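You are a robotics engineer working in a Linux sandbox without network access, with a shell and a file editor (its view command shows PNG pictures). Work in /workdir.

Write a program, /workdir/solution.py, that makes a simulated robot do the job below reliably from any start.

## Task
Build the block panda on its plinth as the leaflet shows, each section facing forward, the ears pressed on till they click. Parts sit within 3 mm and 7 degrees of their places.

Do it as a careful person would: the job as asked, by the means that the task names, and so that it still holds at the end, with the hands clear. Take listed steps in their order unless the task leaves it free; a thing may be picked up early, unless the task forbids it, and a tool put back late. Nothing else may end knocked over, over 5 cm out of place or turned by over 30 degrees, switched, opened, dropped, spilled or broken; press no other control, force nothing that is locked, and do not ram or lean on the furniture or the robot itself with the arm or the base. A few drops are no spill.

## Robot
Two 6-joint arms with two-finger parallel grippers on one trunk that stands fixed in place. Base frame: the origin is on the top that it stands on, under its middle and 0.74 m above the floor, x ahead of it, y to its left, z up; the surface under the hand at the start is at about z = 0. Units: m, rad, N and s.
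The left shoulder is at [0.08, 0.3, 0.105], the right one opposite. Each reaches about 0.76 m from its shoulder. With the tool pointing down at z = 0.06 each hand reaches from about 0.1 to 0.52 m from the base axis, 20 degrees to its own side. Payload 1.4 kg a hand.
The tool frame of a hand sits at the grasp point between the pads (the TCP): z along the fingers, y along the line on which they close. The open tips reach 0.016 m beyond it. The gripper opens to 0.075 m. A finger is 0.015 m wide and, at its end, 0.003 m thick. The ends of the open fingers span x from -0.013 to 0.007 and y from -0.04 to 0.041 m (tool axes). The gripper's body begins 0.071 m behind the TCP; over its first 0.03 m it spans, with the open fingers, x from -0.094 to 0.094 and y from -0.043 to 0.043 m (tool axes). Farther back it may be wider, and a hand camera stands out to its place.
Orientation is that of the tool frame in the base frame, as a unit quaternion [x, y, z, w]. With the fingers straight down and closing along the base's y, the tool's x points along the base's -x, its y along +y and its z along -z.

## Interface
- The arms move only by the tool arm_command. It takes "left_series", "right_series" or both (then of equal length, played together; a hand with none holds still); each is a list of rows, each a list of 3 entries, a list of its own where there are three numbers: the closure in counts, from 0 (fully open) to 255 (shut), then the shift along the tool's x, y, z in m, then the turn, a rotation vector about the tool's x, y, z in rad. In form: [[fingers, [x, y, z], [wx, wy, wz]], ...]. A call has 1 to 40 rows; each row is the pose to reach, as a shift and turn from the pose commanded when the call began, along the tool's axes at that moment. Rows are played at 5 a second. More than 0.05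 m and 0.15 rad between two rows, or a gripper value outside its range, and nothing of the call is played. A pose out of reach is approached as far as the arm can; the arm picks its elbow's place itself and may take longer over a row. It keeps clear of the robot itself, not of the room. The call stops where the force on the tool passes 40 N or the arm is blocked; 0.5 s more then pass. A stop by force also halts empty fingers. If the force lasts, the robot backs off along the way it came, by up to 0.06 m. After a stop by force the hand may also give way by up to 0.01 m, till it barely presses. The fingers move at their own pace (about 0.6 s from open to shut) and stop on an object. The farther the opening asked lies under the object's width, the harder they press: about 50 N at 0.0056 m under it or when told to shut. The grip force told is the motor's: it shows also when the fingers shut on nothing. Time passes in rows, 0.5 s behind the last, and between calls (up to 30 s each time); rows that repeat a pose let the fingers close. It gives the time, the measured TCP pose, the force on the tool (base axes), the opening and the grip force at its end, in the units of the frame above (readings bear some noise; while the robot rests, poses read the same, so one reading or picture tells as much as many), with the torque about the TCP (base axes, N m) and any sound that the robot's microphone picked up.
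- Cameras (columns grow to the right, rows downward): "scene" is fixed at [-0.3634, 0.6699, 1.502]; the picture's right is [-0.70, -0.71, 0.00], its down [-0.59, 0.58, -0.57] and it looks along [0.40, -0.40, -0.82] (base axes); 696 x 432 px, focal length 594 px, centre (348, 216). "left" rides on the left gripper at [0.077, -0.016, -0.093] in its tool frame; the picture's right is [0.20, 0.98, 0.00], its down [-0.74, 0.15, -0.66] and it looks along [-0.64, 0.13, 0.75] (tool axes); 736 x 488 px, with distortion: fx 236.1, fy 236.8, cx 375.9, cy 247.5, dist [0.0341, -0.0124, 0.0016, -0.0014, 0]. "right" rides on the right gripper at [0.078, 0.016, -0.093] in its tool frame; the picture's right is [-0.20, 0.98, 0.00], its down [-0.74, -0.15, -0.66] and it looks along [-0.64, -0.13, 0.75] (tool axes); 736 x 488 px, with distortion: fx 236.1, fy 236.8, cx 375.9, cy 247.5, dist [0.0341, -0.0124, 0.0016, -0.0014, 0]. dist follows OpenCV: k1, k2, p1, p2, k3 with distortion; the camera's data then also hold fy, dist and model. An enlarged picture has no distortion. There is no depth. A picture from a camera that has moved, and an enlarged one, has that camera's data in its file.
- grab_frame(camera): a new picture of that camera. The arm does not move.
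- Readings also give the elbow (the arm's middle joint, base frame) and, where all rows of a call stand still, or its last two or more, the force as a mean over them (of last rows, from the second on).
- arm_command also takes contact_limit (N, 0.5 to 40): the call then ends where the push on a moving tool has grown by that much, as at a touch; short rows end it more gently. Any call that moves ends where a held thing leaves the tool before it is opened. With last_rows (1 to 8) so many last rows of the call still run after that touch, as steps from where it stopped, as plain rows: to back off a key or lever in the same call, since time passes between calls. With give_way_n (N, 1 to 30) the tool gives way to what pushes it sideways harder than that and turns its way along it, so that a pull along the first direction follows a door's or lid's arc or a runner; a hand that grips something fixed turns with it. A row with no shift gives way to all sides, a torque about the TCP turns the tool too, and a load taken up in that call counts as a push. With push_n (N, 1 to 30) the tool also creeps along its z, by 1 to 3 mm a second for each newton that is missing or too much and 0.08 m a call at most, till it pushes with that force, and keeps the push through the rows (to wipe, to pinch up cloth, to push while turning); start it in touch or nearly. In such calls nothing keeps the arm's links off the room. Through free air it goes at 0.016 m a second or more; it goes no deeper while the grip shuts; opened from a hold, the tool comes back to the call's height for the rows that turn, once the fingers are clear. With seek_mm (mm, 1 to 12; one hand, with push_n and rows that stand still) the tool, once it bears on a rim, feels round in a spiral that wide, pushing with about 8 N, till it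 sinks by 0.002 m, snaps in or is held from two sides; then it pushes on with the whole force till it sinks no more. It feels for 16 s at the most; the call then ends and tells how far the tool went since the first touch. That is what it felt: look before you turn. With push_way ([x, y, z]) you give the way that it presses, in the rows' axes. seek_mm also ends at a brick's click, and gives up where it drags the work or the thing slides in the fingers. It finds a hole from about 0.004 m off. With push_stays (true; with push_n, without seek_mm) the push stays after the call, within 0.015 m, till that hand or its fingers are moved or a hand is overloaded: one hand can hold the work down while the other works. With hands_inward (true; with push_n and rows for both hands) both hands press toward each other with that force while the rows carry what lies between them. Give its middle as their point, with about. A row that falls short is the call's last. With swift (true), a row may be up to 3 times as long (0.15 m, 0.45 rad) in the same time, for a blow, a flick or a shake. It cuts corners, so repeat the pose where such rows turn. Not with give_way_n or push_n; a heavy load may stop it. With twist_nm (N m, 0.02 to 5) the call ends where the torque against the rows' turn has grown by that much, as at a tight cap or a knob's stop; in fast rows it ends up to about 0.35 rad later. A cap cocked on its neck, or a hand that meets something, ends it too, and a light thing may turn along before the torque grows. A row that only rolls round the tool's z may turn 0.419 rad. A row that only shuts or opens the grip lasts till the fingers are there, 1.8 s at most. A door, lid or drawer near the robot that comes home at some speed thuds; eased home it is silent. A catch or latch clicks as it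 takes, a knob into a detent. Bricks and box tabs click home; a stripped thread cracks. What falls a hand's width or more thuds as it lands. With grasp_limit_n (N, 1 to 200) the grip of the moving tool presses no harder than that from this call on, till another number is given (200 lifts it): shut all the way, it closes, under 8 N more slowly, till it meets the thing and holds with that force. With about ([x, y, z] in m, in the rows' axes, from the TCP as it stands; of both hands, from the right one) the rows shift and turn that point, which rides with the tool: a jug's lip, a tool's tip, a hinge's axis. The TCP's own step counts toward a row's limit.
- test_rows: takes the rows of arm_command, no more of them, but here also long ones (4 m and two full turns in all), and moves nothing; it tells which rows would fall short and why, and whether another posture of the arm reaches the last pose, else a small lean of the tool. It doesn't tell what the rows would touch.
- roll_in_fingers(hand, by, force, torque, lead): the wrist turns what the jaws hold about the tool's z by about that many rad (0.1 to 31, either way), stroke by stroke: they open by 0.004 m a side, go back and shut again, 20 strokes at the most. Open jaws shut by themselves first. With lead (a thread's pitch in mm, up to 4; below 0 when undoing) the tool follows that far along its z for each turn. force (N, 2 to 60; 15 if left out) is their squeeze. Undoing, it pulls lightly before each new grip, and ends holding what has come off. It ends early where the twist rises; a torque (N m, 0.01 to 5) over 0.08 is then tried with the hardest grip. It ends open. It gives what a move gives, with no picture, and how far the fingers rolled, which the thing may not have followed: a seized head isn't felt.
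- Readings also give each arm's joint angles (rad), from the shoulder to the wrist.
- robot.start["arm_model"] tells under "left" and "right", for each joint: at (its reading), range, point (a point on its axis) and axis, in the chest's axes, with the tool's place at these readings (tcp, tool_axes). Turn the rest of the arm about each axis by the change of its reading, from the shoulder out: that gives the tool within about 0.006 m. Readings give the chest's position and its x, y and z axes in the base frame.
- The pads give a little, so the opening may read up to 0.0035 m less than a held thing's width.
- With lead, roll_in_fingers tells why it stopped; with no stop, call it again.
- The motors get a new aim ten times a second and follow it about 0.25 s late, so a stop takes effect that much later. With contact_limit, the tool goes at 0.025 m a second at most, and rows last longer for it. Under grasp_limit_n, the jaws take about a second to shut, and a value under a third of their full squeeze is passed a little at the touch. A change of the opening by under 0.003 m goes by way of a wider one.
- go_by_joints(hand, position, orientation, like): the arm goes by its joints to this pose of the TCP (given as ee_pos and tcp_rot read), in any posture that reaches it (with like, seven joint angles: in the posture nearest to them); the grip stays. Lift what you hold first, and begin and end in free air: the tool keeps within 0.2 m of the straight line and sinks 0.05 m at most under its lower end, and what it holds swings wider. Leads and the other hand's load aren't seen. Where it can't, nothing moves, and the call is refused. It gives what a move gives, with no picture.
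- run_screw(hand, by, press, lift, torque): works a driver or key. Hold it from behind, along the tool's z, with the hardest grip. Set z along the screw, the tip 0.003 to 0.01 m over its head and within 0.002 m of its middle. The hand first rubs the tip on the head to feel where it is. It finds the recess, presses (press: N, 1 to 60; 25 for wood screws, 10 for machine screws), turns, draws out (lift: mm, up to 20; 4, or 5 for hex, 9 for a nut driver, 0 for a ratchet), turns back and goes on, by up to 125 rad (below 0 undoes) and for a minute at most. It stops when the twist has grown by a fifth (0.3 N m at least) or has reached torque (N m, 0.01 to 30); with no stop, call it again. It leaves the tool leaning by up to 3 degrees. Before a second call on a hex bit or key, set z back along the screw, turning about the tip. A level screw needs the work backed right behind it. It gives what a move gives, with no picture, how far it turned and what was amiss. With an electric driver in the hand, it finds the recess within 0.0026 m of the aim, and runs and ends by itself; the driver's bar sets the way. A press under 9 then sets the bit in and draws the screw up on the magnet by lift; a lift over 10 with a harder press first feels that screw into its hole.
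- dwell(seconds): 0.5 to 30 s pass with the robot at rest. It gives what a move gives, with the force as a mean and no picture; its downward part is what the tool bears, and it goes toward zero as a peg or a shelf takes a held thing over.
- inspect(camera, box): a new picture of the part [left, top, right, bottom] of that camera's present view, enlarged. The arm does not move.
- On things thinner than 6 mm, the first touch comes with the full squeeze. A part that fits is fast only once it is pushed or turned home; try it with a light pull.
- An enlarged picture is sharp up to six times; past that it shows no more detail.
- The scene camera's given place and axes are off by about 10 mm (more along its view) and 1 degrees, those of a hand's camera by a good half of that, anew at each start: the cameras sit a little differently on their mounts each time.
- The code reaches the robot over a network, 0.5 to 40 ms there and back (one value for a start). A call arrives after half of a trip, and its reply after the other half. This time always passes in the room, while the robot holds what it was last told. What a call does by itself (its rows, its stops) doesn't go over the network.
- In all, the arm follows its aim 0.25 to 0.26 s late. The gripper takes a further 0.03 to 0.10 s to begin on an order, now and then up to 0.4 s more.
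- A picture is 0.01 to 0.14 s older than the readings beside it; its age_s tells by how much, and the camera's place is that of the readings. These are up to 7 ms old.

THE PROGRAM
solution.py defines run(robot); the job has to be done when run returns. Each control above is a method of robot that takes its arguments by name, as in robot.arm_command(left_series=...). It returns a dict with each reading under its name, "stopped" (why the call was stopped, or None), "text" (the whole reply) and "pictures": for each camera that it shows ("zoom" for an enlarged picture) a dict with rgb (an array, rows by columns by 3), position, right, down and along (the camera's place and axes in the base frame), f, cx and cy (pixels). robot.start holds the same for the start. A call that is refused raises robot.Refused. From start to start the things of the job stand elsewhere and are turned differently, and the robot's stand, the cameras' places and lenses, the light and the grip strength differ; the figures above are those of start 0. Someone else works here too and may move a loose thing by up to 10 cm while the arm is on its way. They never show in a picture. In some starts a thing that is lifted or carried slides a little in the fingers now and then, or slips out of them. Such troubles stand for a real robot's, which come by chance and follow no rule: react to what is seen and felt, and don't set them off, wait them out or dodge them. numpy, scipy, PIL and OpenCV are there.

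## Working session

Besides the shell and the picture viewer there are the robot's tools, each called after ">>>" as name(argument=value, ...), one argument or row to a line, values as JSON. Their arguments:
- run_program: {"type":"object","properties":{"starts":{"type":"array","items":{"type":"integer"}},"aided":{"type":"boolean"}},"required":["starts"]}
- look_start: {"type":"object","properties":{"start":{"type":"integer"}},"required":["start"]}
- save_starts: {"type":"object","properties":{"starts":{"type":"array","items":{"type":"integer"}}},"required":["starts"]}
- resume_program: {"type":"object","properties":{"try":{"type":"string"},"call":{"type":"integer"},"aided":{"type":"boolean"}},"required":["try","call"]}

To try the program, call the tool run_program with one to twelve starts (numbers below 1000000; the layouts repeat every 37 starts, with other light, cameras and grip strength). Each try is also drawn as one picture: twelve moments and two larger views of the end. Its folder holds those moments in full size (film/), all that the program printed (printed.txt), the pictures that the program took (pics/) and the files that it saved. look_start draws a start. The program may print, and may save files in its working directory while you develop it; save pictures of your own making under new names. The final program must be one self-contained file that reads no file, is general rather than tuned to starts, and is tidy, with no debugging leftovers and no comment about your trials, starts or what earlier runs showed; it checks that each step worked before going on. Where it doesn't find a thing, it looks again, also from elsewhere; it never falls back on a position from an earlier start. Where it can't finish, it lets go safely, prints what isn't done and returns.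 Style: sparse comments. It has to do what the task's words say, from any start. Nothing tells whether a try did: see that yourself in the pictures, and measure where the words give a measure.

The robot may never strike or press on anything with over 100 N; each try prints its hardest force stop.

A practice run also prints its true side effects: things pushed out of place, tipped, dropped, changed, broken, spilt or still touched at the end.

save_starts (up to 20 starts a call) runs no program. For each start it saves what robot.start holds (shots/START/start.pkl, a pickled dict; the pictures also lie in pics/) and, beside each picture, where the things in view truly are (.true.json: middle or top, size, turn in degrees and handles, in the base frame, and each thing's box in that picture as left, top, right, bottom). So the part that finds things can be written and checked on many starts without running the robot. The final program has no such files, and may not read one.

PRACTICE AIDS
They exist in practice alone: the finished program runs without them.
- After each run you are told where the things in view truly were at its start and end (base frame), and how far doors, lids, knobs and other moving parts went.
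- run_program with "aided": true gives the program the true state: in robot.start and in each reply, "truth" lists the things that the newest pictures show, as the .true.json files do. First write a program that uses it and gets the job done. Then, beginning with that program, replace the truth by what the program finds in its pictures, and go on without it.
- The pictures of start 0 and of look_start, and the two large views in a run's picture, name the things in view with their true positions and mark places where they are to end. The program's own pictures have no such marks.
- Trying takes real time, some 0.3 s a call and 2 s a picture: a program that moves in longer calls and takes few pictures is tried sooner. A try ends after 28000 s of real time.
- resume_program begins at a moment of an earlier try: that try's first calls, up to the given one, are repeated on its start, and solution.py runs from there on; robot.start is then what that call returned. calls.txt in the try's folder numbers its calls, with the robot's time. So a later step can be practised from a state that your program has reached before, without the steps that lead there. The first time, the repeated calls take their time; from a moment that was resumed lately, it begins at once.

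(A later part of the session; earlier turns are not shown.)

```bash
cd /workdir; cat src/d_vision.py
```

```text
# ---------------------------------------------------------------- pictures

AROUND = np.array([unit(d) for d in itertools.product((-1, 0, 1), repeat=3) if any(d)])


class View:
    """A pinhole picture; pose takes camera axes to the base frame."""

    def __init__(self, rgb, K, pose, valid=None):
        self.rgb, self.K, self.pose = rgb, K, pose
        self.size = rgb.shape[1::-1]
        self.valid = np.ones(rgb.shape[:2], np.float32) if valid is None else valid

    def project(self, P):
        X = apply(inv(self.pose), P) @ self.K.T
        return X[..., :2] / np.maximum(X[..., 2:], 1e-3)

    def pixels(self):
        return np.moveaxis(np.indices(self.valid.shape)[::-1], 0, -1)

    def rays(self, uv):
        uv = np.asarray(uv, float)
        return np.concatenate([uv, np.ones_like(uv[..., :1])], -1) @ (self.pose[:3, :3] @ np.linalg.inv(self.K)).T

    def on_level(self, uv, z):
        d, eye = self.rays(uv), self.pose[:3, 3]
        return eye + d * ((z - eye[2]) / np.minimum(d[..., 2:], -1e-3))

    def warped(self, R, K, size):
        H = K @ R.T @ self.pose[:3, :3] @ np.linalg.inv(self.K)
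        rgb = self.rgb
        if K[0, 0] < .7 * self.K[0, 0]:
            rgb = cv2.GaussianBlur(rgb, (0, 0), .45 * self.K[0, 0] / K[0, 0])
        rgb = cv2.warpPerspective(rgb, H, size, flags=cv2.INTER_LINEAR, borderMode=cv2.BORDER_REPLICATE)
        return View(rgb, K, frame(self.pose[:3, 3], R), cv2.warpPerspective(self.valid, H, size))

    def facing(self, point, radius, pixel):
        """The picture as a camera aimed at the point would see it, with a pixel of that size there."""
        z = point - self.pose[:3, 3]
        f = norm(z) / pixel
        z = unit(z)
        x = unit(np.cross(self.pose[:3, 1], z))
        n = int(radius / pixel)
        return self.warped(np.c_[x, np.cross(z, x), z], np.array([[f, 0, n], [0, f, n], [0, 0, 1]]), (2 * n + 1,) * 2)

    def cover(self, S):
        """The pixels on which these solids show."""
        mask = np.zeros(self.valid.shape, np.uint8)
        for s in S:
            P = skin(-s[12:15], s[12:15], max(.03, s[12:15].max() / 6)) @ s[:9].reshape(3, 3).T + s[9:12]
            P = (P[:, None] + s[15] * AROUND).reshape(-1, 3)
            P = P[(P - self.pose[:3, 3]) @ self.pose[:3, 2] > .015]
            if len(P):
                cv2.fillConvexPoly(mask, cv2.convexHull(np.clip(self.project(P), -9e3, 9e3).astype(np.int32)), 1)
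        return mask > 0

    def scaled(self, k):
        K = np.array([[k, 0, (k - 1) / 2], [0, k, (k - 1) / 2], [0, 0, 1]]) @ self.K
        return self.warped(self.pose[:3, :3], K, tuple(int(n * k) for n in self.size))


class Drawing:
    """Bodies, given as (shape, pose), as the view would show them; face 0 is the background."""

    def __init__(self, view, bodies, fine, over=1):
        K = np.array([[over, 0, (over - 1) / 2], [0, over, (over - 1) / 2], [0, 0, 1]]) @ view.K
        size = np.array(view.size) * over
        self.face = np.zeros(size[::-1], np.int32)
        eye, to_camera = view.pose[:3, 3], inv(view.pose)
        planes, body, group, colour, kind = [[[0, 0, 1e-3]]], [[-1]], [[0]], [[OTHER]], [[0]]
        faces = groups = 1
        for b in far_to_near(bodies, eye):
            shape, pose = bodies[b]
            m, e, M = shape.detail[fine], apply(inv(pose), eye), to_camera @ pose
            reach = ((m['quads'][:, 0] - e) * m['normal']).sum(1)
            front = np.flatnonzero(reach < -1e-5)
            X = apply(M, m['quads'][front]) @ K.T
            uv = np.clip(X[..., :2] / np.maximum(X[..., 2:], 1e-3), -2e4, 2e4)
            keep = (X[..., 2].min(1) > 4 * MM) & (uv.max(1) > 0).all(1) & (uv.min(1) < size).all(1)
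            front, uv = front[keep], uv[keep]
            away = m['anchor'][front] - e
            order = np.lexsort((norm(m['quads'][front].mean(1)[:, :2] - e[:2]), np.round(abs(away[:, 2]), 6),
                                np.round(norm(away[:, :2]), 6)))[::-1]
            front = front[order]
            for n, quad in enumerate(np.round(uv[order] * 16).astype(np.int32), faces):
                cv2.fillConvexPoly(self.face, quad, n, cv2.LINE_8, 4)
            planes.append(m['normal'][front] @ M[:3, :3].T @ np.linalg.inv(view.K) / reach[front, None])
            body.append(np.full(len(front), b))
            group.append(m['group'][front] + groups)
            colour.append(m['colour'])
            kind.append(m['kind'])
            faces, groups = faces + len(front), groups + len(m['colour'])
        self.planes, self.body, self.group, self.colour, self.kind = map(
            np.concatenate, (planes, body, group, colour, kind))


def far_to_near(bodies, eye):
    """An order of drawing, from the plane that parts each two bodies best."""
    n = len(bodies)
    hides = np.zeros((n, n), bool)
    if n > 1:
        points = np.array([apply(M, corners(s.lo, s.hi)) for s, M in bodies])
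        aim = points.mean(1) - eye
        wide = np.array([s.radius + PEG_HEIGHT for s, _ in bodies]) / norm(aim)
        aim /= norm(aim)[:, None]
        near = np.arccos(np.clip(aim @ aim.T, -1, 1)) < wide[:, None] + wide
        for a, b in zip(*np.nonzero(np.triu(near, 1))):
            axes = np.c_[bodies[a][1][:3, :3], bodies[b][1][:3, :3]]
            axes = np.c_[axes, -axes]
            end, start = (points[a] @ axes).max(0), (points[b] @ axes).min(0)
            k = np.argmax(start - end)
            if eye @ axes[:, k] > (start[k] + end[k]) / 2:
                hides[b, a] = True
            else:
                hides[a, b] = True
    order, left = [], list(range(n))
    while left:
        order.append(min(left, key=lambda i: hides[i, left].sum()))
        left.remove(order[-1])
    return order


OPPONENT = np.array([[.33, .34, .33], [1., -1., 0.], [.35, .35, -.7]], np.float32)


def smooth(image, sigma):
    return cv2.GaussianBlur(image, (0, 0), sigma)


def grown(mask, radius):
    disc = cv2.getStructuringElement(cv2.MORPH_ELLIPSE, (2 * int(round(radius)) + 1,) * 2)
    return cv2.dilate(mask.astype(np.uint8), disc) > 0


def local_colours(image, group, weight, count, tile):
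    """For each tile and group of faces, the mean colour which that group has around the tile."""
    h, w = group.shape
    ny, nx = h // tile + 1, w // tile + 1
    index = ((np.arange(h) // tile)[:, None] * nx + np.arange(w) // tile) * count + group
    sums = np.stack([np.bincount(index.ravel(), (weight * c).ravel(), ny * nx * count)
                     for c in (*cv2.split(image), 1)], -1).astype(np.float32).reshape(ny, nx, count * 4)
    total = 0
    for sigma, share in ((.8, 1), (2.5, 3e-3), (30, 1e-5)):
        A, B = [np.exp(-.5 * ((np.arange(n)[:, None] - np.arange(n)) / sigma) ** 2).astype(np.float32) for n in (ny, nx)]
        total = total + share * (B @ (A @ sums.reshape(ny, -1)).reshape(sums.shape))
    total = total.reshape(-1, 4)
    return total[:, :3] / (total[:, 3:] + 1e-12), index - group


class Template:
    """The drawn edges of each moving set of bodies, coloured from the picture itself."""

    def __init__(self, view, bodies, sets, blur, fine, by_class=False):
        over = 2
        d = Drawing(view, bodies, fine, over)
        face = d.face[::over, ::over]
        group = d.group[face]
        disc = cv2.getStructuringElement(cv2.MORPH_ELLIPSE, (2 * int(1.3 * blur + .5) + 1,) * 2)
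        small = group.astype(np.uint16)
        edge = cv2.dilate(small, disc) != cv2.erode(small, disc)
        if by_class:
            image = classify(view.rgb) @ CLASS_FEATURES
            table = CLASS_FEATURES[d.colour]
            drawn = table[d.group][d.face]
        else:
            image = view.rgb.astype(np.float32) @ OPPONENT.T
            used, index = np.unique(d.group, return_inverse=True)
            weight = view.valid * np.where(edge, .03, 1).astype(np.float32)
            table, base = local_colours(image, index[face], weight, len(used), max(12, int(5 * blur)))
            drawn = table[np.repeat(np.repeat(base, over, 0), over, 1) + index[d.face]]
        drawn = smooth(cv2.resize(drawn, view.size, interpolation=cv2.INTER_AREA), np.hypot(blur, .7))
        self.image = smooth(image, blur)
        self.noise = smooth(((self.image - drawn) ** 2).sum(2), 2 * blur + 2)
        self.drawn, self.body = drawn, d.body[face]

        # An edge moves with the nearest surface beside it.
        v, u = np.nonzero(edge & (smooth(view.valid, blur + 1) > .97))
        step = max(1, int(blur))
        keep = (u + 3 * v) % (step * step) == 0
        u, v = u[keep], v[keep]
        r = len(disc) // 2
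        around = np.array([(0, 0)] + [(round(r * np.cos(a)), round(r * np.sin(a))) for a in np.arange(8) * np.pi / 4])
        uu, vv = np.clip(u + around[:, :1], 0, view.size[0] - 1), np.clip(v + around[:, 1:], 0, view.size[1] - 1)
        faces = face[vv, uu]
        plane = d.planes[faces]
        nearness = plane[..., 0] * uu + plane[..., 1] * vv + plane[..., 2]
        best = nearness.argmax(0), np.arange(len(u))
        owner = d.body[faces[best]]
        points = view.pose[:3, 3] + view.rays(np.c_[u, v]) / nearness[best][:, None]
        slope = np.stack([cv2.Sobel(drawn, cv2.CV_32F, 1 - k, k, scale=1 / 8)[v, u] for k in (0, 1)], -1)
        self.view, self.parts = view, []
        for members in sets:
            k = np.isin(owner, members)
            self.parts.append((points[k], drawn[v[k], u[k]], slope[k], self.noise[v[k], u[k]]))
        self.share = step * step / (4 * np.pi * (blur ** 2 + 2))
        self.floor = (.15 if by_class else 3.) ** 2

    def equations(self, n, motion, pivot):
        """Normal equations for a further nudge of set n, which has made that motion since it was drawn."""
        points, drawn, slope, noise = self.parts[n]
        if len(points) < 10:
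            return np.zeros((6, 6)), np.zeros(6)
        view, points = self.view, apply(motion, points)
        uv = view.project(points).astype(np.float32)
        error = sample(self.image, uv) - drawn
        weight = self.share / (self.floor + .7 * noise + .3 * (error ** 2).sum(1))
        depth = (points - view.pose[:3, 3]) @ view.pose[:3, 2]
        P = view.K @ view.pose[:3, :3].T
        J = (P[:2] - uv[:, :, None] * P[2]) / depth[:, None, None]
        J = slope @ np.concatenate([J, np.cross((points - pivot)[:, None], J)], 2)
        J, weight = J.reshape(-1, 6), np.repeat(weight, 3)
        return (J.T * weight) @ J, -(J.T * weight) @ error.ravel()


def sample(image, uv):
    n = len(uv)
    grid = np.resize(uv, (n // 512 + 1, 512, 2))
    return cv2.remap(image, grid, None, cv2.INTER_LINEAR, borderMode=cv2.BORDER_REPLICATE).reshape(-1, 3)[:n]


# Colour class, weight, then the means, spreads and correlations of (brightness, red over green, green over blue).
COLOUR_MODEL = np.array([
    [WHITE, .27, 4.43, .025, .141, .33, .040, .031, .12, -.35, .02],
    [WHITE, .72, 5.25, .033, .082, .24, .020, .029, -.31, -.54, .38],
    [BLACK, .41, 3.03, -.260, .255, .36, .107, .088, .10, -.06, -.71],
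    [BLACK, .14, 3.46, .106, .259, .40, .065, .085, -.15, -.30, .66],
    [BLACK, .45, 4.00, -.014, .072, .34, .033, .027, .38, -.11, -.12],
    [RED, .12, 3.60, 1.07, .325, .33, .268, .071, .02, -.29, -.16],
    [RED, .18, 4.50, .923, .118, .29, .235, .035, -.70, -.53, .60],
    [YELLOW, .10, 4.37, .303, 1.54, .38, .045, .514, -.62, -.40, .60],
    [GREY, .15, 4.55, .048, .070, .35, .043, .036, -.30, -.40, .63],
    [BROWN, .15, 3.81, .130, .418, .42, .135, .093, .08, -.40, .49],
    [BROWN, .85, 4.50, .296, .351, .22, .037, .062, .09, .12, .78],
    [MAT, .03, 3.91, -.249, .299, .24, .032, .029, .18, -.05, -.28],
    [MAT, 1.95, 4.50, -.291, .305, .25, .023, .020, -.20, .11, -.47],
    [WOOD, 1.95, 5.02, .129, .258, .23, .017, .026, -.20, -.29, .22],
    [WOOD, .05, 5.42, .051, .221, .14, .039, .038, -.50, -.04, .23],
    [OTHER, .3, 4.8, 0, .2, 1.2, .8, .8, 0, 0, 0]])
CLASS_FEATURES = np.array([[1, 0, 0], [0, 1, 0], [0, 0, 1], [.3, -.5, .5], [.6, .4, 0], [0, 0, -1],
                           [0, 0, 0], [0, 0, 0], [0, 0, 0]], np.float32)
# Which classes a face of each colour may show as, what with glare and reflections.
LOOKS_LIKE = np.array([[1, .08, 0, 0, .8, 0, 0, 0, .1], [.2, 1, 0, 0, .8, .05, 0, 0, .1], [.05, .05, 1, 0, .05, .1, 0, 0, .5],
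                       [.05, 0, 0, 1, .05, .2, 0, .1, .5], [1, .6, .1, 0, 1, .05, 0, 0, .1], [.05, .1, 0, 0, .1, 1, 0, .05, .1]],
                      np.float32)


def colour_features(rgb):
    r, g, b = cv2.split(np.log(rgb.astype(np.float32) + 8))
    return np.stack([(r + g + b) / 3, r - g, g - b], -1)


def quadratic_terms(x):
    return np.concatenate([x, x * x, x * np.roll(x, 1, -1), np.ones_like(x[..., :1])], -1)


def colour_weights():
    rows = []
    for _, weight, *mean, s0, s1, s2, r01, r02, r12 in COLOUR_MODEL:
        A = np.linalg.inv(np.outer([s0, s1, s2], [s0, s1, s2]) * [[1, r01, r02], [r01, 1, r12], [r02, r12, 1]])
        rows.append([*A @ mean, *-np.diag(A) / 2, -A[0, 2], -A[0, 1], -A[1, 2],
                     np.log(weight * np.linalg.det(A) ** .5) - mean @ A @ mean / 2])
    return np.float32(rows).T, np.eye(9, dtype=np.float32)[COLOUR_MODEL[:, 0].astype(int)]


COLOUR_WEIGHTS, COLOUR_CLASS = colour_weights()


def classify(rgb):
    """For each pixel, how likely each colour class is."""
    x = quadratic_terms(colour_features(rgb).reshape(-1, 3))
    p = np.exp(np.maximum(x @ COLOUR_WEIGHTS, -40)) @ COLOUR_CLASS
    return (p / p.sum(1, keepdims=True)).reshape(*rgb.shape[:2], 9)


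def colour_cast(rgb):
    """The gains that give the mat and the table top their usual hues."""
    x = colour_features(smooth(rgb, 1)).reshape(-1, 3)
    shifts = [np.zeros((1, 3))]
    for usual, within in (((4.5, -.291, .305), (.5, .09, .15)), ((5.05, .129, .258), (.4, .06, .1))):
        shifts.append((x - usual)[(abs(x - usual) < within).all(1)])
    _, red, blue = np.median(np.concatenate(shifts), 0)
    return np.exp([-red, 0, blue])


def spread(shift_mm, turn_deg):
    """The information matrix of a pose known to within these amounts."""
    return np.diag(1 / np.r_[np.broadcast_to(shift_mm, 3) * MM, np.broadcast_to(turn_deg, 3) * DEG] ** 2)


class Rigid:
    """Bodies that move as one, with a belief about their common pose."""

    def __init__(self, pose, bodies, belief):
        self.pose = self.expected = pose
        self.bodies, self.belief = bodies, belief
        self.seen = np.zeros((6, 6))

    def placed(self):
        return [(shape, self.pose @ M) for shape, M in self.bodies]


def align(view, rigids, fixed, stages):
    """Moves the rigids till their drawing fits the picture. A stage is (scale, blur, fine, by class)."""
    ends = np.cumsum([len(r.bodies) for r in rigids])
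    sets = [range(e - len(r.bodies), e) for r, e in zip(rigids, ends)]
    for scale, blur, fine, by_class in stages:
        bodies = [b for r in rigids for b in r.placed()] + fixed
        template = Template(view if scale == 1 else view.scaled(scale), bodies, sets, blur, fine, by_class)
        for n, r in enumerate(rigids):
            undo = inv(r.pose)
            for _ in range(6):
                r.seen, pull = template.equations(n, r.pose @ undo, r.pose[:3, 3])
                step = np.linalg.solve(r.seen + r.belief, pull - r.belief @ offset(r.expected, r.pose))
                r.pose = nudge(r.pose, step)
                if norm(step[:3]) + .05 * norm(step[3:]) < .03 * MM:
                    break


COARSE = [(.25, 2, False, True), (.25, 1.5, False, False)]
MIDDLE = [(.5, 2, True, False), (.5, 1.5, True, False)]
FINE = [(1, 1.5, True, False), (1, 1, True, False)]


def gains(view, others=()):
    """For each pixel and paint, the evidence that it shows that paint rather than bare ground or one of the others."""
    p = classify(smooth(view.rgb, .6))
    paint = p @ LOOKS_LIKE.T
    ground = p[..., MAT] + p[..., WOOD]
    if others:
        d = Drawing(view, others, False)
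        colour = d.colour[d.group[d.face]]
        for c in np.unique(colour[colour <= BROWN]):
            ground = np.where(grown(colour == c, 1), np.maximum(ground, paint[..., c] * .3), ground)
    return np.log((paint + .08) / (ground[..., None] + .08)) * view.valid[..., None]


def slide(view, gain, bodies, reach):
    """The best score of the drawn bodies within so many pixels of their place, and the shift that has it."""
    d = Drawing(view, bodies, False)
    colour = d.colour[d.group[d.face]]
    x, y, w, h = cv2.boundingRect((colour <= BROWN).astype(np.uint8))
    if not w:
        return -np.inf, np.zeros(2)
    score = 0
    for c in np.unique(colour[colour <= BROWN]):
        field = cv2.copyMakeBorder(gain[..., c], *[reach] * 4, cv2.BORDER_CONSTANT)[y:y + h + 2 * reach, x:x + w + 2 * reach]
        score = score + cv2.matchTemplate(field, np.float32(colour[y:y + h, x:x + w] == c), cv2.TM_CCORR)
    u = np.arange(-reach, reach + 1)
    _, best, _, at = cv2.minMaxLoc(np.float32(score - .02 * np.hypot(u, u[:, None])))
    return best, np.array(at) - reach


Match = collections.namedtuple('Match', 'seen colour edges gain misfit')


def match(view, bodies, others=()):
    """How much of the bodies shows, how well their colours and edges agree with the picture, and two sums for comparing."""
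    t = Template(view, [*bodies, *others], [], 1., True)
    alone, shown = Drawing(view, bodies, False), (t.body >= 0) & (t.body < len(bodies))
    inside = shown * view.valid
    paint = np.minimum(alone.colour[alone.group[alone.face]], BROWN)
    gain = np.take_along_axis(gains(view, others), paint[..., None], 2)[..., 0]

    def energy(image):
        return sum((cv2.Sobel(image, cv2.CV_32F, 1 - k, k, scale=1 / 8) ** 2).sum(2) for k in (0, 1))
    whole, left = (np.log1p(energy(image) / 2) * (smooth(view.valid, 2) > .97) for image in (t.image, t.image - t.drawn))
    near = grown(shown, 4)
    return Match(inside.sum() / ((alone.face > 0).sum() + 1), ((gain > 0) * inside).sum() / (inside.sum() + 1),
                 1 - left[near].sum() / (whole[near].sum() + 1), (gain * inside).sum(), left.sum())
```

```bash
cd /workdir; cat src/e_room.py src/f_plan.py
```

```text
# ---------------------------------------------------------------- keeping clear

def balls(points, radius):
    points = np.reshape(points, (-1, 3))
    return np.c_[points, np.full(len(points), radius)]


def moved(M, B):
    P = apply(M, B[:, :3])
    return np.concatenate([P, np.broadcast_to(B[:, 3:], P.shape[:-1] + (1,))], -1)


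def finger_balls():
    out = []
    for z in np.array([16, 11, 5, -1, -7, -13, -21, -30, -39, -48, -56, -70]) * MM:
        a, b, t = [np.interp(-z, -FINGER[:, 0], column) for column in FINGER.T[1:]]
        step = 7 * MM + (16 * MM - z) / 10
        out += [balls([[x, t, z] for x in spaced(a, b, step)], (16 * MM - z) / 40),
                balls([[x, 0, z] for x in spaced(a, b, 2.5 * step)], 0)]
    return np.concatenate(out)


FINGER_BALLS = finger_balls()
BODY_BALLS = np.r_[balls([[x, y, -.082] for x in spaced(-.084, -.004, .02) for y in spaced(-.04, .04, .02)], .018),
                   balls(spaced([-.044, 0, -.115], [-.044, 0, -.175], .02), .038), balls([-.08, 0, -.115], .028)]
CAMERA_BALLS = np.r_[balls([.085, -.017, -.102], .02), balls(spaced([-.01, 0, -.117], [.07, -.015, -.107], .012), .01)]
LINK_BALLS = {1: balls(spaced([0, 0, 0], [0, 0, UPPER_ARM], .04), .045),
              2: np.r_[balls(spaced([.04, 0, .05], [FOREARM[0], 0, FOREARM[1]], .035), .045), balls([0, 0, 0], .055)],
              3: balls([[0, 0, -.035], [0, 0, -WRIST], [.06, 0, -WRIST]], .045)}


def hand_balls(hand, gap):
    finger = FINGER_BALLS + [0, gap / 2, 0, 0]
    return np.r_[finger, finger * [1, -1, 1, 1], BODY_BALLS, CAMERA_BALLS * [1, SIDE[hand], 1, 1]]


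@functools.lru_cache(None)
def part_balls(shape):
    return balls(np.r_[skin(shape.lo, shape.hi, .012), shape.pegs + [0, 0, PEG_HEIGHT]], 1 * MM)


def solid(pose, lo, hi, rounding=0.):
    """A rounded box as one row: axes, middle, half size, rounding."""
    lo, hi = np.array(lo, float), np.array(hi, float)
    return np.r_[pose[:3, :3].ravel(), apply(pose, (lo + hi) / 2), (hi - lo) / 2, rounding]


def solids(shape, pose):
    return [solid(pose, lo, hi, RIB[0] * (k < len(shape.boxes)) / 2) for k, (lo, hi) in enumerate(shape.hull)]


def box_distance(P, S):
    """From each of the points to each of the solids."""
    R = S[:, :9].reshape(-1, 3, 3)
    d = abs(P @ R - S[:, None, 9:12] @ R) - S[:, None, 12:15]
    return np.sqrt((np.maximum(d, 0) ** 2).sum(2)) + np.minimum(d.max(2), 0) - S[:, 15:]


def clearance(B, S, enough=.03):
    """How far a set of balls, or each of an array of such sets, is from the solids."""
    flat = B.reshape(-1, 4)
    out = np.full(len(flat), enough)
    lo, hi = flat[:, :3].min(0), flat[:, :3].max(0)
    reach = flat[:, 3].max() + enough
    half = (abs(S[:, :9]).reshape(-1, 3, 3) @ S[:, 12:15, None])[..., 0] + S[:, 15:] + reach
    near = ((S[:, 9:12] + half > lo) & (S[:, 9:12] - half < hi)).all(1)
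    if len(flat) < 1000:
        if near.any():
            out = np.minimum(out, box_distance(flat[:, :3], S[near]).min(0) - flat[:, 3])
    else:
        x, y, z, r = np.ascontiguousarray(flat.T)
        for s, h in zip(S[near], half[near] - reach + enough):
            k = np.flatnonzero((z - r < s[11] + h[2]) & (abs(x - s[9]) - r < h[0]) & (abs(y - s[10]) - r < h[1]))
            out[k] = np.minimum(out[k], box_distance(flat[k, :3], s[None])[0] - r[k])
    return out.reshape(B.shape[:-1]).min(-1)


HERE = np.eye(4)
STAND = [solid(HERE, (-2, -2, -1), (2, 2, 0)),
         solid(HERE, (-.012, -.012, -.1), (.012, .012, .06), .038), solid(HERE, (-.1, 0, .1), (0, 0, .7), .025),
         *[solid(shift(.06, y), *box) for y in (.3, -.3) for box in
           [((-.037, -.101, 0), (.037, .101, .012)), ((0, 0, 0), (0, 0, .1), .05)]]]
MAT_SIZE = np.array([.308, .778, .009])
RIM_WIDTH, RIM_HEIGHT = 6 * MM, 13 * MM
LEAFLET_WIDTH, LEAFLET_LENGTH, LEAFLET_LEAN = .42, .3, 25 * DEG
GRID_STEP = 5 * MM
GRID = np.stack(np.meshgrid(spaced(-.1, .75, GRID_STEP), spaced(-.8, .85, GRID_STEP), 0, indexing='ij'), -1)[:, :, 0]


def mat_solids(pose):
    w, d = MAT_SIZE[:2] / 2
    rims = [solid(pose @ turn(2, k * np.pi / 2), (a, -b - RIM_WIDTH, 0), (a + RIM_WIDTH, b + RIM_WIDTH, RIM_HEIGHT))
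            for k, (a, b) in enumerate([(w, d), (d, w)] * 2)]
    return rims + [solid(pose, (-w, -d, 0), (w, d, MAT_SIZE[2]))]


def leaflet_solids(pose, extra=0.):
    """The leaflet's frame lies at the middle of its foot, with x to its back."""
    w = LEAFLET_WIDTH / 2 + extra
    return [solid(pose @ turn(1, LEAFLET_LEAN), (0, -w, 0), (.01, w, LEAFLET_LENGTH), 3 * MM),
            solid(pose, (0, -w, 0), (.19, w, .006)), solid(pose, (.08, -w, 0), (.19, w, .17))]


class Thing:
    def __init__(self, kind, pose):
        self.kind, self.shape, self.pose = kind, SHAPES[kind], pose
        self.step, self.lead, self.looks = None, 0, 0

    def middle(self):
        return apply(self.pose, self.shape.middle)

    def body(self):
        return self.shape, self.pose

    def upright(self):
        return self.pose[2, 2] > .9


class Room:
    """What is known to stand on the table."""

    def __init__(self):
        self.things, self.held = [], []
        self.plinth = self.mat = self.leaflet = None
        self.floor = np.zeros(GRID.shape[:2])

    def obstacles(self, without=(), extra=()):
        out = STAND + list(extra)
        if self.mat is not None:
            out += mat_solids(self.mat)
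        out += leaflet_solids(shift(.46), .6) if self.leaflet is None else leaflet_solids(self.leaflet)
        return np.array(out + [s for t in self.things if t not in without for s in solids(t.shape, t.pose)])

    def level(self, point):
        """The height of the surface there."""
        on_mat = self.mat is not None and (abs(apply(inv(self.mat), point))[:2] < MAT_SIZE[:2] / 2).all()
        return MAT_SIZE[2] * on_mat

    def seen_free(self, point):
        """Whether the ground has been seen around there."""
        i, j = np.round((point[:2] - GRID[0, 0, :2]) / GRID_STEP).astype(int)
        return (self.floor[i - 8:i + 9, j - 8:j + 9] > 0).mean() > .8


PARKED = np.array([-.7, -.9, 2.1, .9, np.pi / 2, 0])


class Chain:
    """An arm's geometry. Its joint angles are the true ones: the readings plus the zero offsets."""

    def __init__(self, hand):
        self.hand, self.offsets = hand, np.zeros(6)
        self.q = PARKED
        self.gap, self.other = WIDEST, None

    def tool(self, q=None):
        return links(self.hand, self.q if q is None else q)[-1]

    def slack(self, q):
        """How far the joints are from their limits, and the elbow from being straight."""
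        r = q - self.offsets
        return np.nan_to_num(np.minimum(np.minimum(r - JOINT_LOW, JOINT_HIGH - r).min(-1), (q[..., 2] - .4) / 2), nan=-9)

    def lean(self, q):
        return np.maximum(np.nan_to_num(q[..., 3]) - self.offsets[3] - JOINT_HIGH[3] + .01, 0)

    def solve(self, M, pivot=None):
        """Joints for the pose, leaning outward about the pivot as far as the wrist's limit asks; and that lean."""
        pivot, total = M[:3, 3] if pivot is None else pivot, 0
        for _ in range(12):
            q = joints_for(self.hand, M)
            over = self.lean(q)
            if over < 2e-3:
                break
            pan = -SIDE[self.hand] * q[0]
            M = frame(pivot) @ frame(R=rot(np.array([np.sin(pan), -np.cos(pan), 0]) * over * .7)) @ frame(-pivot) @ M
            total += over * .7
        return (q if self.slack(q) > 0 else None), total

    def body(self, q, gap, load=None):
        L = links(self.hand, q)
        hand = hand_balls(self.hand, gap)
        return moved(L[-1], hand if load is None else np.r_[hand, load]), [moved(L[k], b) for k, b in LINK_BALLS.items()]

    def outline(self, q=None):
        """The whole arm as a few solids."""
        L = links(self.hand, self.q if q is None else q)
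        return [solid(L[1], (0, 0, 0), (0, 0, UPPER_ARM), .05), solid(L[2], (0, 0, .02), (FOREARM[0], 0, FOREARM[1]), .045),
                solid(L[3], (0, 0, -WRIST), (.06, 0, 0), .045), solid(L[6], (-.08, -.04, -.18), (.085, .04, 0), .025)]

    def clear(self, q, gap, S, load=None):
        hand, (upper, *rest) = self.body(q, gap, load)
        own = solid(links(self.hand, q)[1], (0, 0, 0), (0, 0, UPPER_ARM), .04)
        return min(clearance(hand, np.r_[S, [own]]), clearance(np.concatenate([upper[4:], *rest]), S))
# ---------------------------------------------------------------- planning

PAD = np.array([-1, 0, 9]) * MM
HOVER = 24 * MM
HEADROOM = .12
HOLD = np.dtype([('pose', float, (4, 4)), ('width', float), ('cost', float)])
Plan = collections.namedtuple('Plan', 'thing arm hold care goal final cost')
# The play between an open finger and the part, the margin to other things, how far a part may lean
# as it is put on, and whether the pads may meet it askew.
Care = collections.namedtuple('Care', 'play margin lean askew')
CARES = [Care(4.5 * MM, 2.5 * MM, 1 * DEG, False), Care(3 * MM, 1.2 * MM, 4 * DEG, False),
         Care(3 * MM, 1.5 * MM, 4 * DEG, True), Care(2.2 * MM, 0, 8 * DEG, False), Care(2.2 * MM, -1 * MM, 8 * DEG, True)]


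def holds_of(poses, widths):
    holds = np.zeros(len(poses), HOLD)
    holds['pose'], holds['width'] = poses, widths
    return holds


def spans(shape, G, points):
    """Where lines along the closing axis, through these points of the tool, enter and leave the part."""
    way = G[:, None, :3, 1] + 1e-12
    start = apply(G, points)
    enter, leave = np.full(start.shape[:2], 1.), np.full(start.shape[:2], -1.)
    for lo, hi in shape.boxes:
        a, b = (lo - start) / way, (hi - start) / way
        a, b = np.minimum(a, b).max(2), np.maximum(a, b).min(2)
        enter, leave = np.where(a < b, np.minimum(enter, a), enter), np.where(a < b, np.maximum(leave, b), leave)
    return enter, leave


@functools.lru_cache(None)
def grasps(shape, askew=False):
    """Tool poses in the part's frame at which both pads meet it, and the width between the pads."""
    def stations(k):
        inner = shape.middle[k] + np.arange(-24, 25, 8) * MM
        ends = [e for d in (3.5 * MM, 6 * MM, 12 * MM) for e in (shape.lo[k] + d, shape.hi[k] - d)]
        every = np.unique(np.round(np.r_[inner, ends], 5))
        return every[abs(every - shape.middle[k]) < 25 * MM]

    if askew:
        rng = np.random.default_rng(0)
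        G = rng.choice(grasps(shape)['pose'], 120000)
        way, angle = rng.uniform(0, 2 * np.pi, len(G)), rng.uniform(6, 32, len(G)) * DEG
        skew = np.tile(frame(PAD), (len(G), 1, 1))
        skew[:, :3, :3] = Rotation.from_rotvec(np.c_[np.cos(way), 0 * way, np.sin(way)] * angle[:, None]).as_matrix()
        skew[:, :3, 3] += rng.uniform(-4, 4, (len(G), 3)) * MM
        G = G @ skew @ frame(-PAD)
        enter, leave = spans(shape, G, np.array([[0, 0, 12], [-5, 0, 15], [5, 0, 15], [5, 0, 0], [-20, 0, 0]]) * MM)
        lo, hi = enter.min(1), leave.max(1)
        keep = (enter[:, 0] < lo + 7 * MM) & (leave[:, 0] > hi - 7 * MM) & (hi - lo < 66 * MM)
    else:
        G = np.array([frame(np.roll([0, *spot], k), np.roll(np.diag([sign, sign, 1]), k - 1, 0)) for k in range(3)
                      for spot in itertools.product(stations((k + 1) % 3), stations((k + 2) % 3)) for sign in (1, -1)])
        enter, leave = spans(shape, G, corners((-3 * MM,) * 3, (3 * MM,) * 3) * [1, 0, 1])
        lo, hi = enter.min(1), leave.max(1)
        keep = (np.ptp(enter, axis=1) < 1e-6) & (np.ptp(leave, axis=1) < 1e-6) & (lo < hi) & (hi - lo < 60 * MM)
    G, lo, hi = G[keep], lo[keep], hi[keep]
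    G[:, :3, 3] += G[:, :3, 1] * ((lo + hi) / 2)[:, None]
    if askew:
        holds = holds_of(G, np.ceil((hi - lo) / (2 * MM)) * 2 * MM)
        holds['cost'] = angle[keep] / (6 * DEG)
        return holds
    spins = np.array([turn(1, a) for a in np.arange(0, 360, 6) * DEG]) @ frame(-PAD)
    return holds_of((G[:, None] @ spins).reshape(-1, 4, 4), np.repeat(np.round(hi - lo, 5), len(spins)))


def varied(holds, count):
    """The cheapest holds, with those of a direction that is already among them put further back."""
    holds = holds[np.argsort(holds['cost'])]
    used, rank = collections.Counter(), []
    for cost, key in zip(holds['cost'], map(tuple, np.round(holds['pose'][:, :3, 1:3] * 3).reshape(-1, 6))):
        rank.append(cost + .7 * used[key])
        used[key] += 1
    return holds[np.argsort(rank)[:count]]


def tilt_of(M):
    """How far the tool is tilted from straight down, counted positive with the camera on the low side."""
    return np.arctan2(-M[..., 2, 0], -M[..., 2, 2])


def rise_above(shape, pose, tool):
    """The lift that takes the finger tips well over the part."""
    return apply(pose, shape.corners)[:, 2].max() - tool[2, 3] + 30 * MM


def rated(holds, shape, pose):
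    """Holds near the part's middle, deep enough and with the camera looking past it, are the best."""
    holds = holds.copy()
    M = pose @ holds['pose']
    pad = apply(M, PAD[None])[:, 0]
    aside = pad - apply(pose, shape.middle)
    depth = apply(pose, corners(shape.lo, shape.hi))[:, 2].max() - pad[:, 2]
    holds['cost'] += norm(aside[:, :2]) / (12 * MM) + 3 * np.exp(-depth / (5 * MM)) + (tilt_of(M) / DEG - 18) ** 2 / 600
    return holds


class Planner:
    def __init__(self, room, arms):
        self.room, self.arms = room, arms
        self.rng = np.random.default_rng(0)

    def sift(self, arm, thing, pose, holds, care, final=False, without=()):
        """Those holds with which the arm can have the part at that pose, with the cost of it added."""
        M = pose @ holds['pose']
        k = (abs(M[:, 2, 1]) < .6) & (M[:, 2, 2] < -.3)
        holds, M = holds[k], M[k]
        low, high = (joints_for(arm.hand, shift(z=z) @ M) for z in (6 * MM, HOVER))
        lean = arm.lean(low) * .7
        low[:, 3] = high[:, 3] = np.minimum(low[:, 3], 1)
        slack = np.minimum(arm.slack(low), arm.slack(high))
        k = (slack > 3 * DEG) & (lean <= care.lean * final)
        holds, M = holds[k], M[k]
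        holds['cost'] += lean[k] / DEG + 6 * np.exp(-slack[k] / (6 * DEG))
        S = self.room.obstacles((thing, *without))
        free = np.zeros(len(M))
        for width in np.unique(holds['width']):
            B = hand_balls(arm.hand, width + 2 * care.play)
            same = np.flatnonzero(holds['width'] == width)
            for sample in (B[::-9], B):
                if len(same):
                    free[same] = clearance(moved(M[same], sample), S, 8 * MM)
                    same = same[free[same] > care.margin]
        holds['cost'] += 6 * np.exp(-free / (2.5 * MM))
        holds, M = holds[free > care.margin], M[free > care.margin]
        if final and len(M):
            eyes, middle = apply(M, CAMERA_BALLS[:1, :3] * [1, SIDE[arm.hand], 1]), apply(pose, thing.shape.middle)
            lines = middle + (eyes - middle) * np.linspace(.1, .8, 12)[:, None]
            holds['cost'] += 5 * (clearance(np.pad(lines, ((0, 0), (0, 0), (0, 1))), S) < 0)
        return holds

    def passes(self, arm, thing, pose, hold, care, without=()):
        """Whether the open hand can go straight down to that hold, and up from it."""
        S, own = self.room.obstacles((thing, *without)), np.array(solids(thing.shape, pose))
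        tool, gap = pose @ hold['pose'], hold['width'] + 2 * care.play
        for z in spaced(0, rise_above(thing.shape, pose, tool), 12 * MM):
            q, lean = arm.solve(shift(z=z) @ tool)
            if q is None or lean > care.lean + z * 4 or arm.clear(q, gap, S) < care.margin - .3 * MM:
                return False
            if clearance(arm.body(q, gap)[0], own) < care.play / 2 - 1 * MM:
                return False
        return True

    def usable(self, thing, poses, care, final=False, without=()):
        """For each arm that has any, the best holds of the part at one of these poses."""
        found = {}
        for arm in self.arms:
            holds = [h for pose in poses for h in varied(rated(self.sift(
                arm, thing, pose, grasps(thing.shape, care.askew and not final), care, final, without), thing.shape, pose), 80)
                if self.passes(arm, thing, pose, h, care, without)]
            if holds:
                found[arm] = np.array(holds)
        return found

    def direct(self, thing, goals, care):
        """The best way to one of the goals with a single grasp."""
        plans = []
        for arm in self.arms if not care.askew else ():
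            takes = self.sift(arm, thing, thing.pose, grasps(thing.shape), care)
            for goal in goals:
                holds = varied(rated(self.sift(arm, thing, goal, takes, care, True), thing.shape, goal), 100)
                plans += [Plan(thing, arm, h, care, goal, True, h['cost']) for h in holds]
        return next((p for p in sorted(plans, key=lambda p: p.cost)
                     if all(self.passes(p.arm, thing, M, p.hold, care) for M in (thing.pose, p.goal))), None)

    def resting_places(self, thing, avoid):
        """Upright poses in free spots of the table, the roomy and near ones first."""
        shape = thing.shape
        spots = [(x, y, self.room.level((x, y, 0))) for x in spaced(.08, .48, .02) for y in spaced(-.5, .6, .02)]
        turns = np.array([turn(2, a) @ shift(*-shape.middle[:2]) for a in np.arange(0, 360, 30) * DEG])
        poses = (np.array([frame(p) for p in spots if self.room.seen_free(p)])[:, None] @ turns).reshape(-1, 4, 4)
        B = moved(poses, balls(skin([*shape.lo[:2], 0], [*shape.hi[:2], 0], .016), 0))
        B[..., 2] = 12 * MM
        S = self.room.obstacles([thing], avoid)
        free = clearance(B, S[S[:, 11] + abs(S[:, 6:9] * S[:, 12:15]).sum(1) + S[:, 15] > 11 * MM], .04)
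        cost = 2 * np.exp(-(free - .01) / .012) + norm(poses[:, :3, 3] - thing.middle()) / .25 + self.rng.random(len(free))
        order = np.argsort(cost)
        order = order[free[order] > .011]
        return poses[order], cost[order]

    def by_table(self, thing, goals, care, avoid=(), takes=None):
        """A move to a free spot, from which one of the goals (if there are any) can then be reached."""
        takes = takes or self.usable(thing, [thing.pose], care)
        leaves = self.usable(thing, goals, care, True) if takes and goals else {}
        if not takes or goals and not leaves:
            return None
        poses, costs = self.resting_places(thing, avoid)
        for sets in (takes, leaves) if goals else (takes,):
            reach = np.any([arm.slack(joints_for(arm.hand, poses @ G)) > 10 * DEG
                            for arm, holds in sets.items() for G in varied(holds, 12)['pose']], 0)
            poses, costs = poses[reach], costs[reach]

        def best_at(pose, sets):
            ranked = [(h['cost'], arm, h) for arm, holds in sets.items() for h in self.sift(arm, thing, pose, holds, care)]
            return next((r for r in sorted(ranked, key=lambda r: r[0])[:8] if self.passes(r[1], thing, pose, r[2], care)), None)

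        plans = []
        for pose, cost in zip(poses[:500], costs):
            second = best_at(pose, leaves) if goals else (0,)
            first = second and best_at(pose, takes)
            if first:
                plans.append(Plan(thing, *first[1:], care, pose, False, cost + first[0] + second[0]))
            if len(plans) == 12:
                break
        return min(plans, key=lambda p: p.cost, default=None)

    def clearing(self, thing, care, depth=2):
        """A move that takes away a neighbour which is in the way of every grasp."""
        near = sorted((t for t in self.room.things if t.step is None and t is not thing),
                      key=lambda t: norm(t.middle() - thing.middle()))[:4]
        if self.usable(thing, [thing.pose], care) or not self.usable(thing, [thing.pose], care, without=near):
            return None
        avoid = [solid(frame(thing.middle()), (0, 0, -.1), (0, 0, .1), .14)]
        for group in [*itertools.combinations(near, 1), *itertools.combinations(near, 2), near]:
            if self.usable(thing, [thing.pose], care, without=group):
                for other in group:
                    plan = self.by_table(other, [], care, avoid) or depth > 1 and self.clearing(other, care, depth - 1)
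                    if plan:
                        return plan
        return None

    def next_move(self, parts, goals):
        """The next move toward having one of these parts at one of the goals."""
        for care in CARES:
            for way in (self.direct, self.by_table, lambda t, *_: self.clearing(t, care)):
                plans = list(filter(None, (way(t, goals, care) for t in parts)))
                if plans:
                    return min(plans, key=lambda p: p.cost)
        return None

    def route(self, arm, goal, gap, load=None, without=()):
        """Joint angles to pass through, on straight lines, on the way to the goal."""
        S = self.room.obstacles(without, arm.other.outline())
        ends = [arm.q, goal]
        tight = [arm.clear(q, gap, S, load) for q in ends]
        places = [arm.tool(q)[:3, 3] for q in ends]

        def passable(a, b, margin):
            points = spaced(a, b, 2.5 * DEG)
            for q in points[np.argsort(np.arange(len(points)) * .618 % 1)]:
                p = arm.tool(q)[:3, 3]
                need = min([margin] + [c - 1.5 * MM + norm(p - e) * margin * 6 for c, e in zip(tight, places)])
                height = min([HEADROOM] + [e[2] + (norm((p - e)[:2]) - .02) * margin * 150 for e in places])
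                if p[2] < height or arm.clear(q, gap, S, load) < need:
                    return False
            return True

        nodes = list(ends)
        for q, z in itertools.product(ends, (.025, .05, .09, .14, .2)):
            M = arm.tool(q)
            inward = unit([.06, .3 * SIDE[arm.hand], 0] - M[:3, 3] * [1, 1, 0])
            nodes += [arm.solve(frame(inward * z * k + [0, 0, z]) @ M)[0] for k in (0, .6)]
        nodes = [q for q in nodes if q is not None]
        for more, margin in ((0, .016), (30, .014), (0, .008), (60, .003)):
            known = {}
            for _ in range(more):
                q = ends[0] + self.rng.random() * (ends[1] - ends[0]) + self.rng.normal(size=6) * .35
                q[1:3] = self.rng.uniform([-.9, 1.5], [.3, 2.1])
                if arm.slack(q) > 0 and arm.clear(q, gap, S, load) > .02:
                    nodes.append(q)
            Q = np.array(nodes)
            length = norm((Q[:, None] - Q) * [1, 1.5, 1.5, .7, .5, .3]) + .15
            for _ in range(400):
                for (i, j), ok in known.items():
                    if not ok:
                        length[i, j] = length[j, i] = 0
                before = dijkstra(length, indices=0, return_predecessors=True)[1]
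                if before[1] < 0:
                    break
                path = [1]
                while path[0]:
                    path.insert(0, before[path[0]])
                for edge in map(tuple, map(sorted, zip(path, path[1:]))):
                    if edge not in known:
                        known[edge] = passable(*Q[list(edge)], margin)
                    if not known[edge]:
                        break
                else:
                    return Q[path[1:]]
        return None
```

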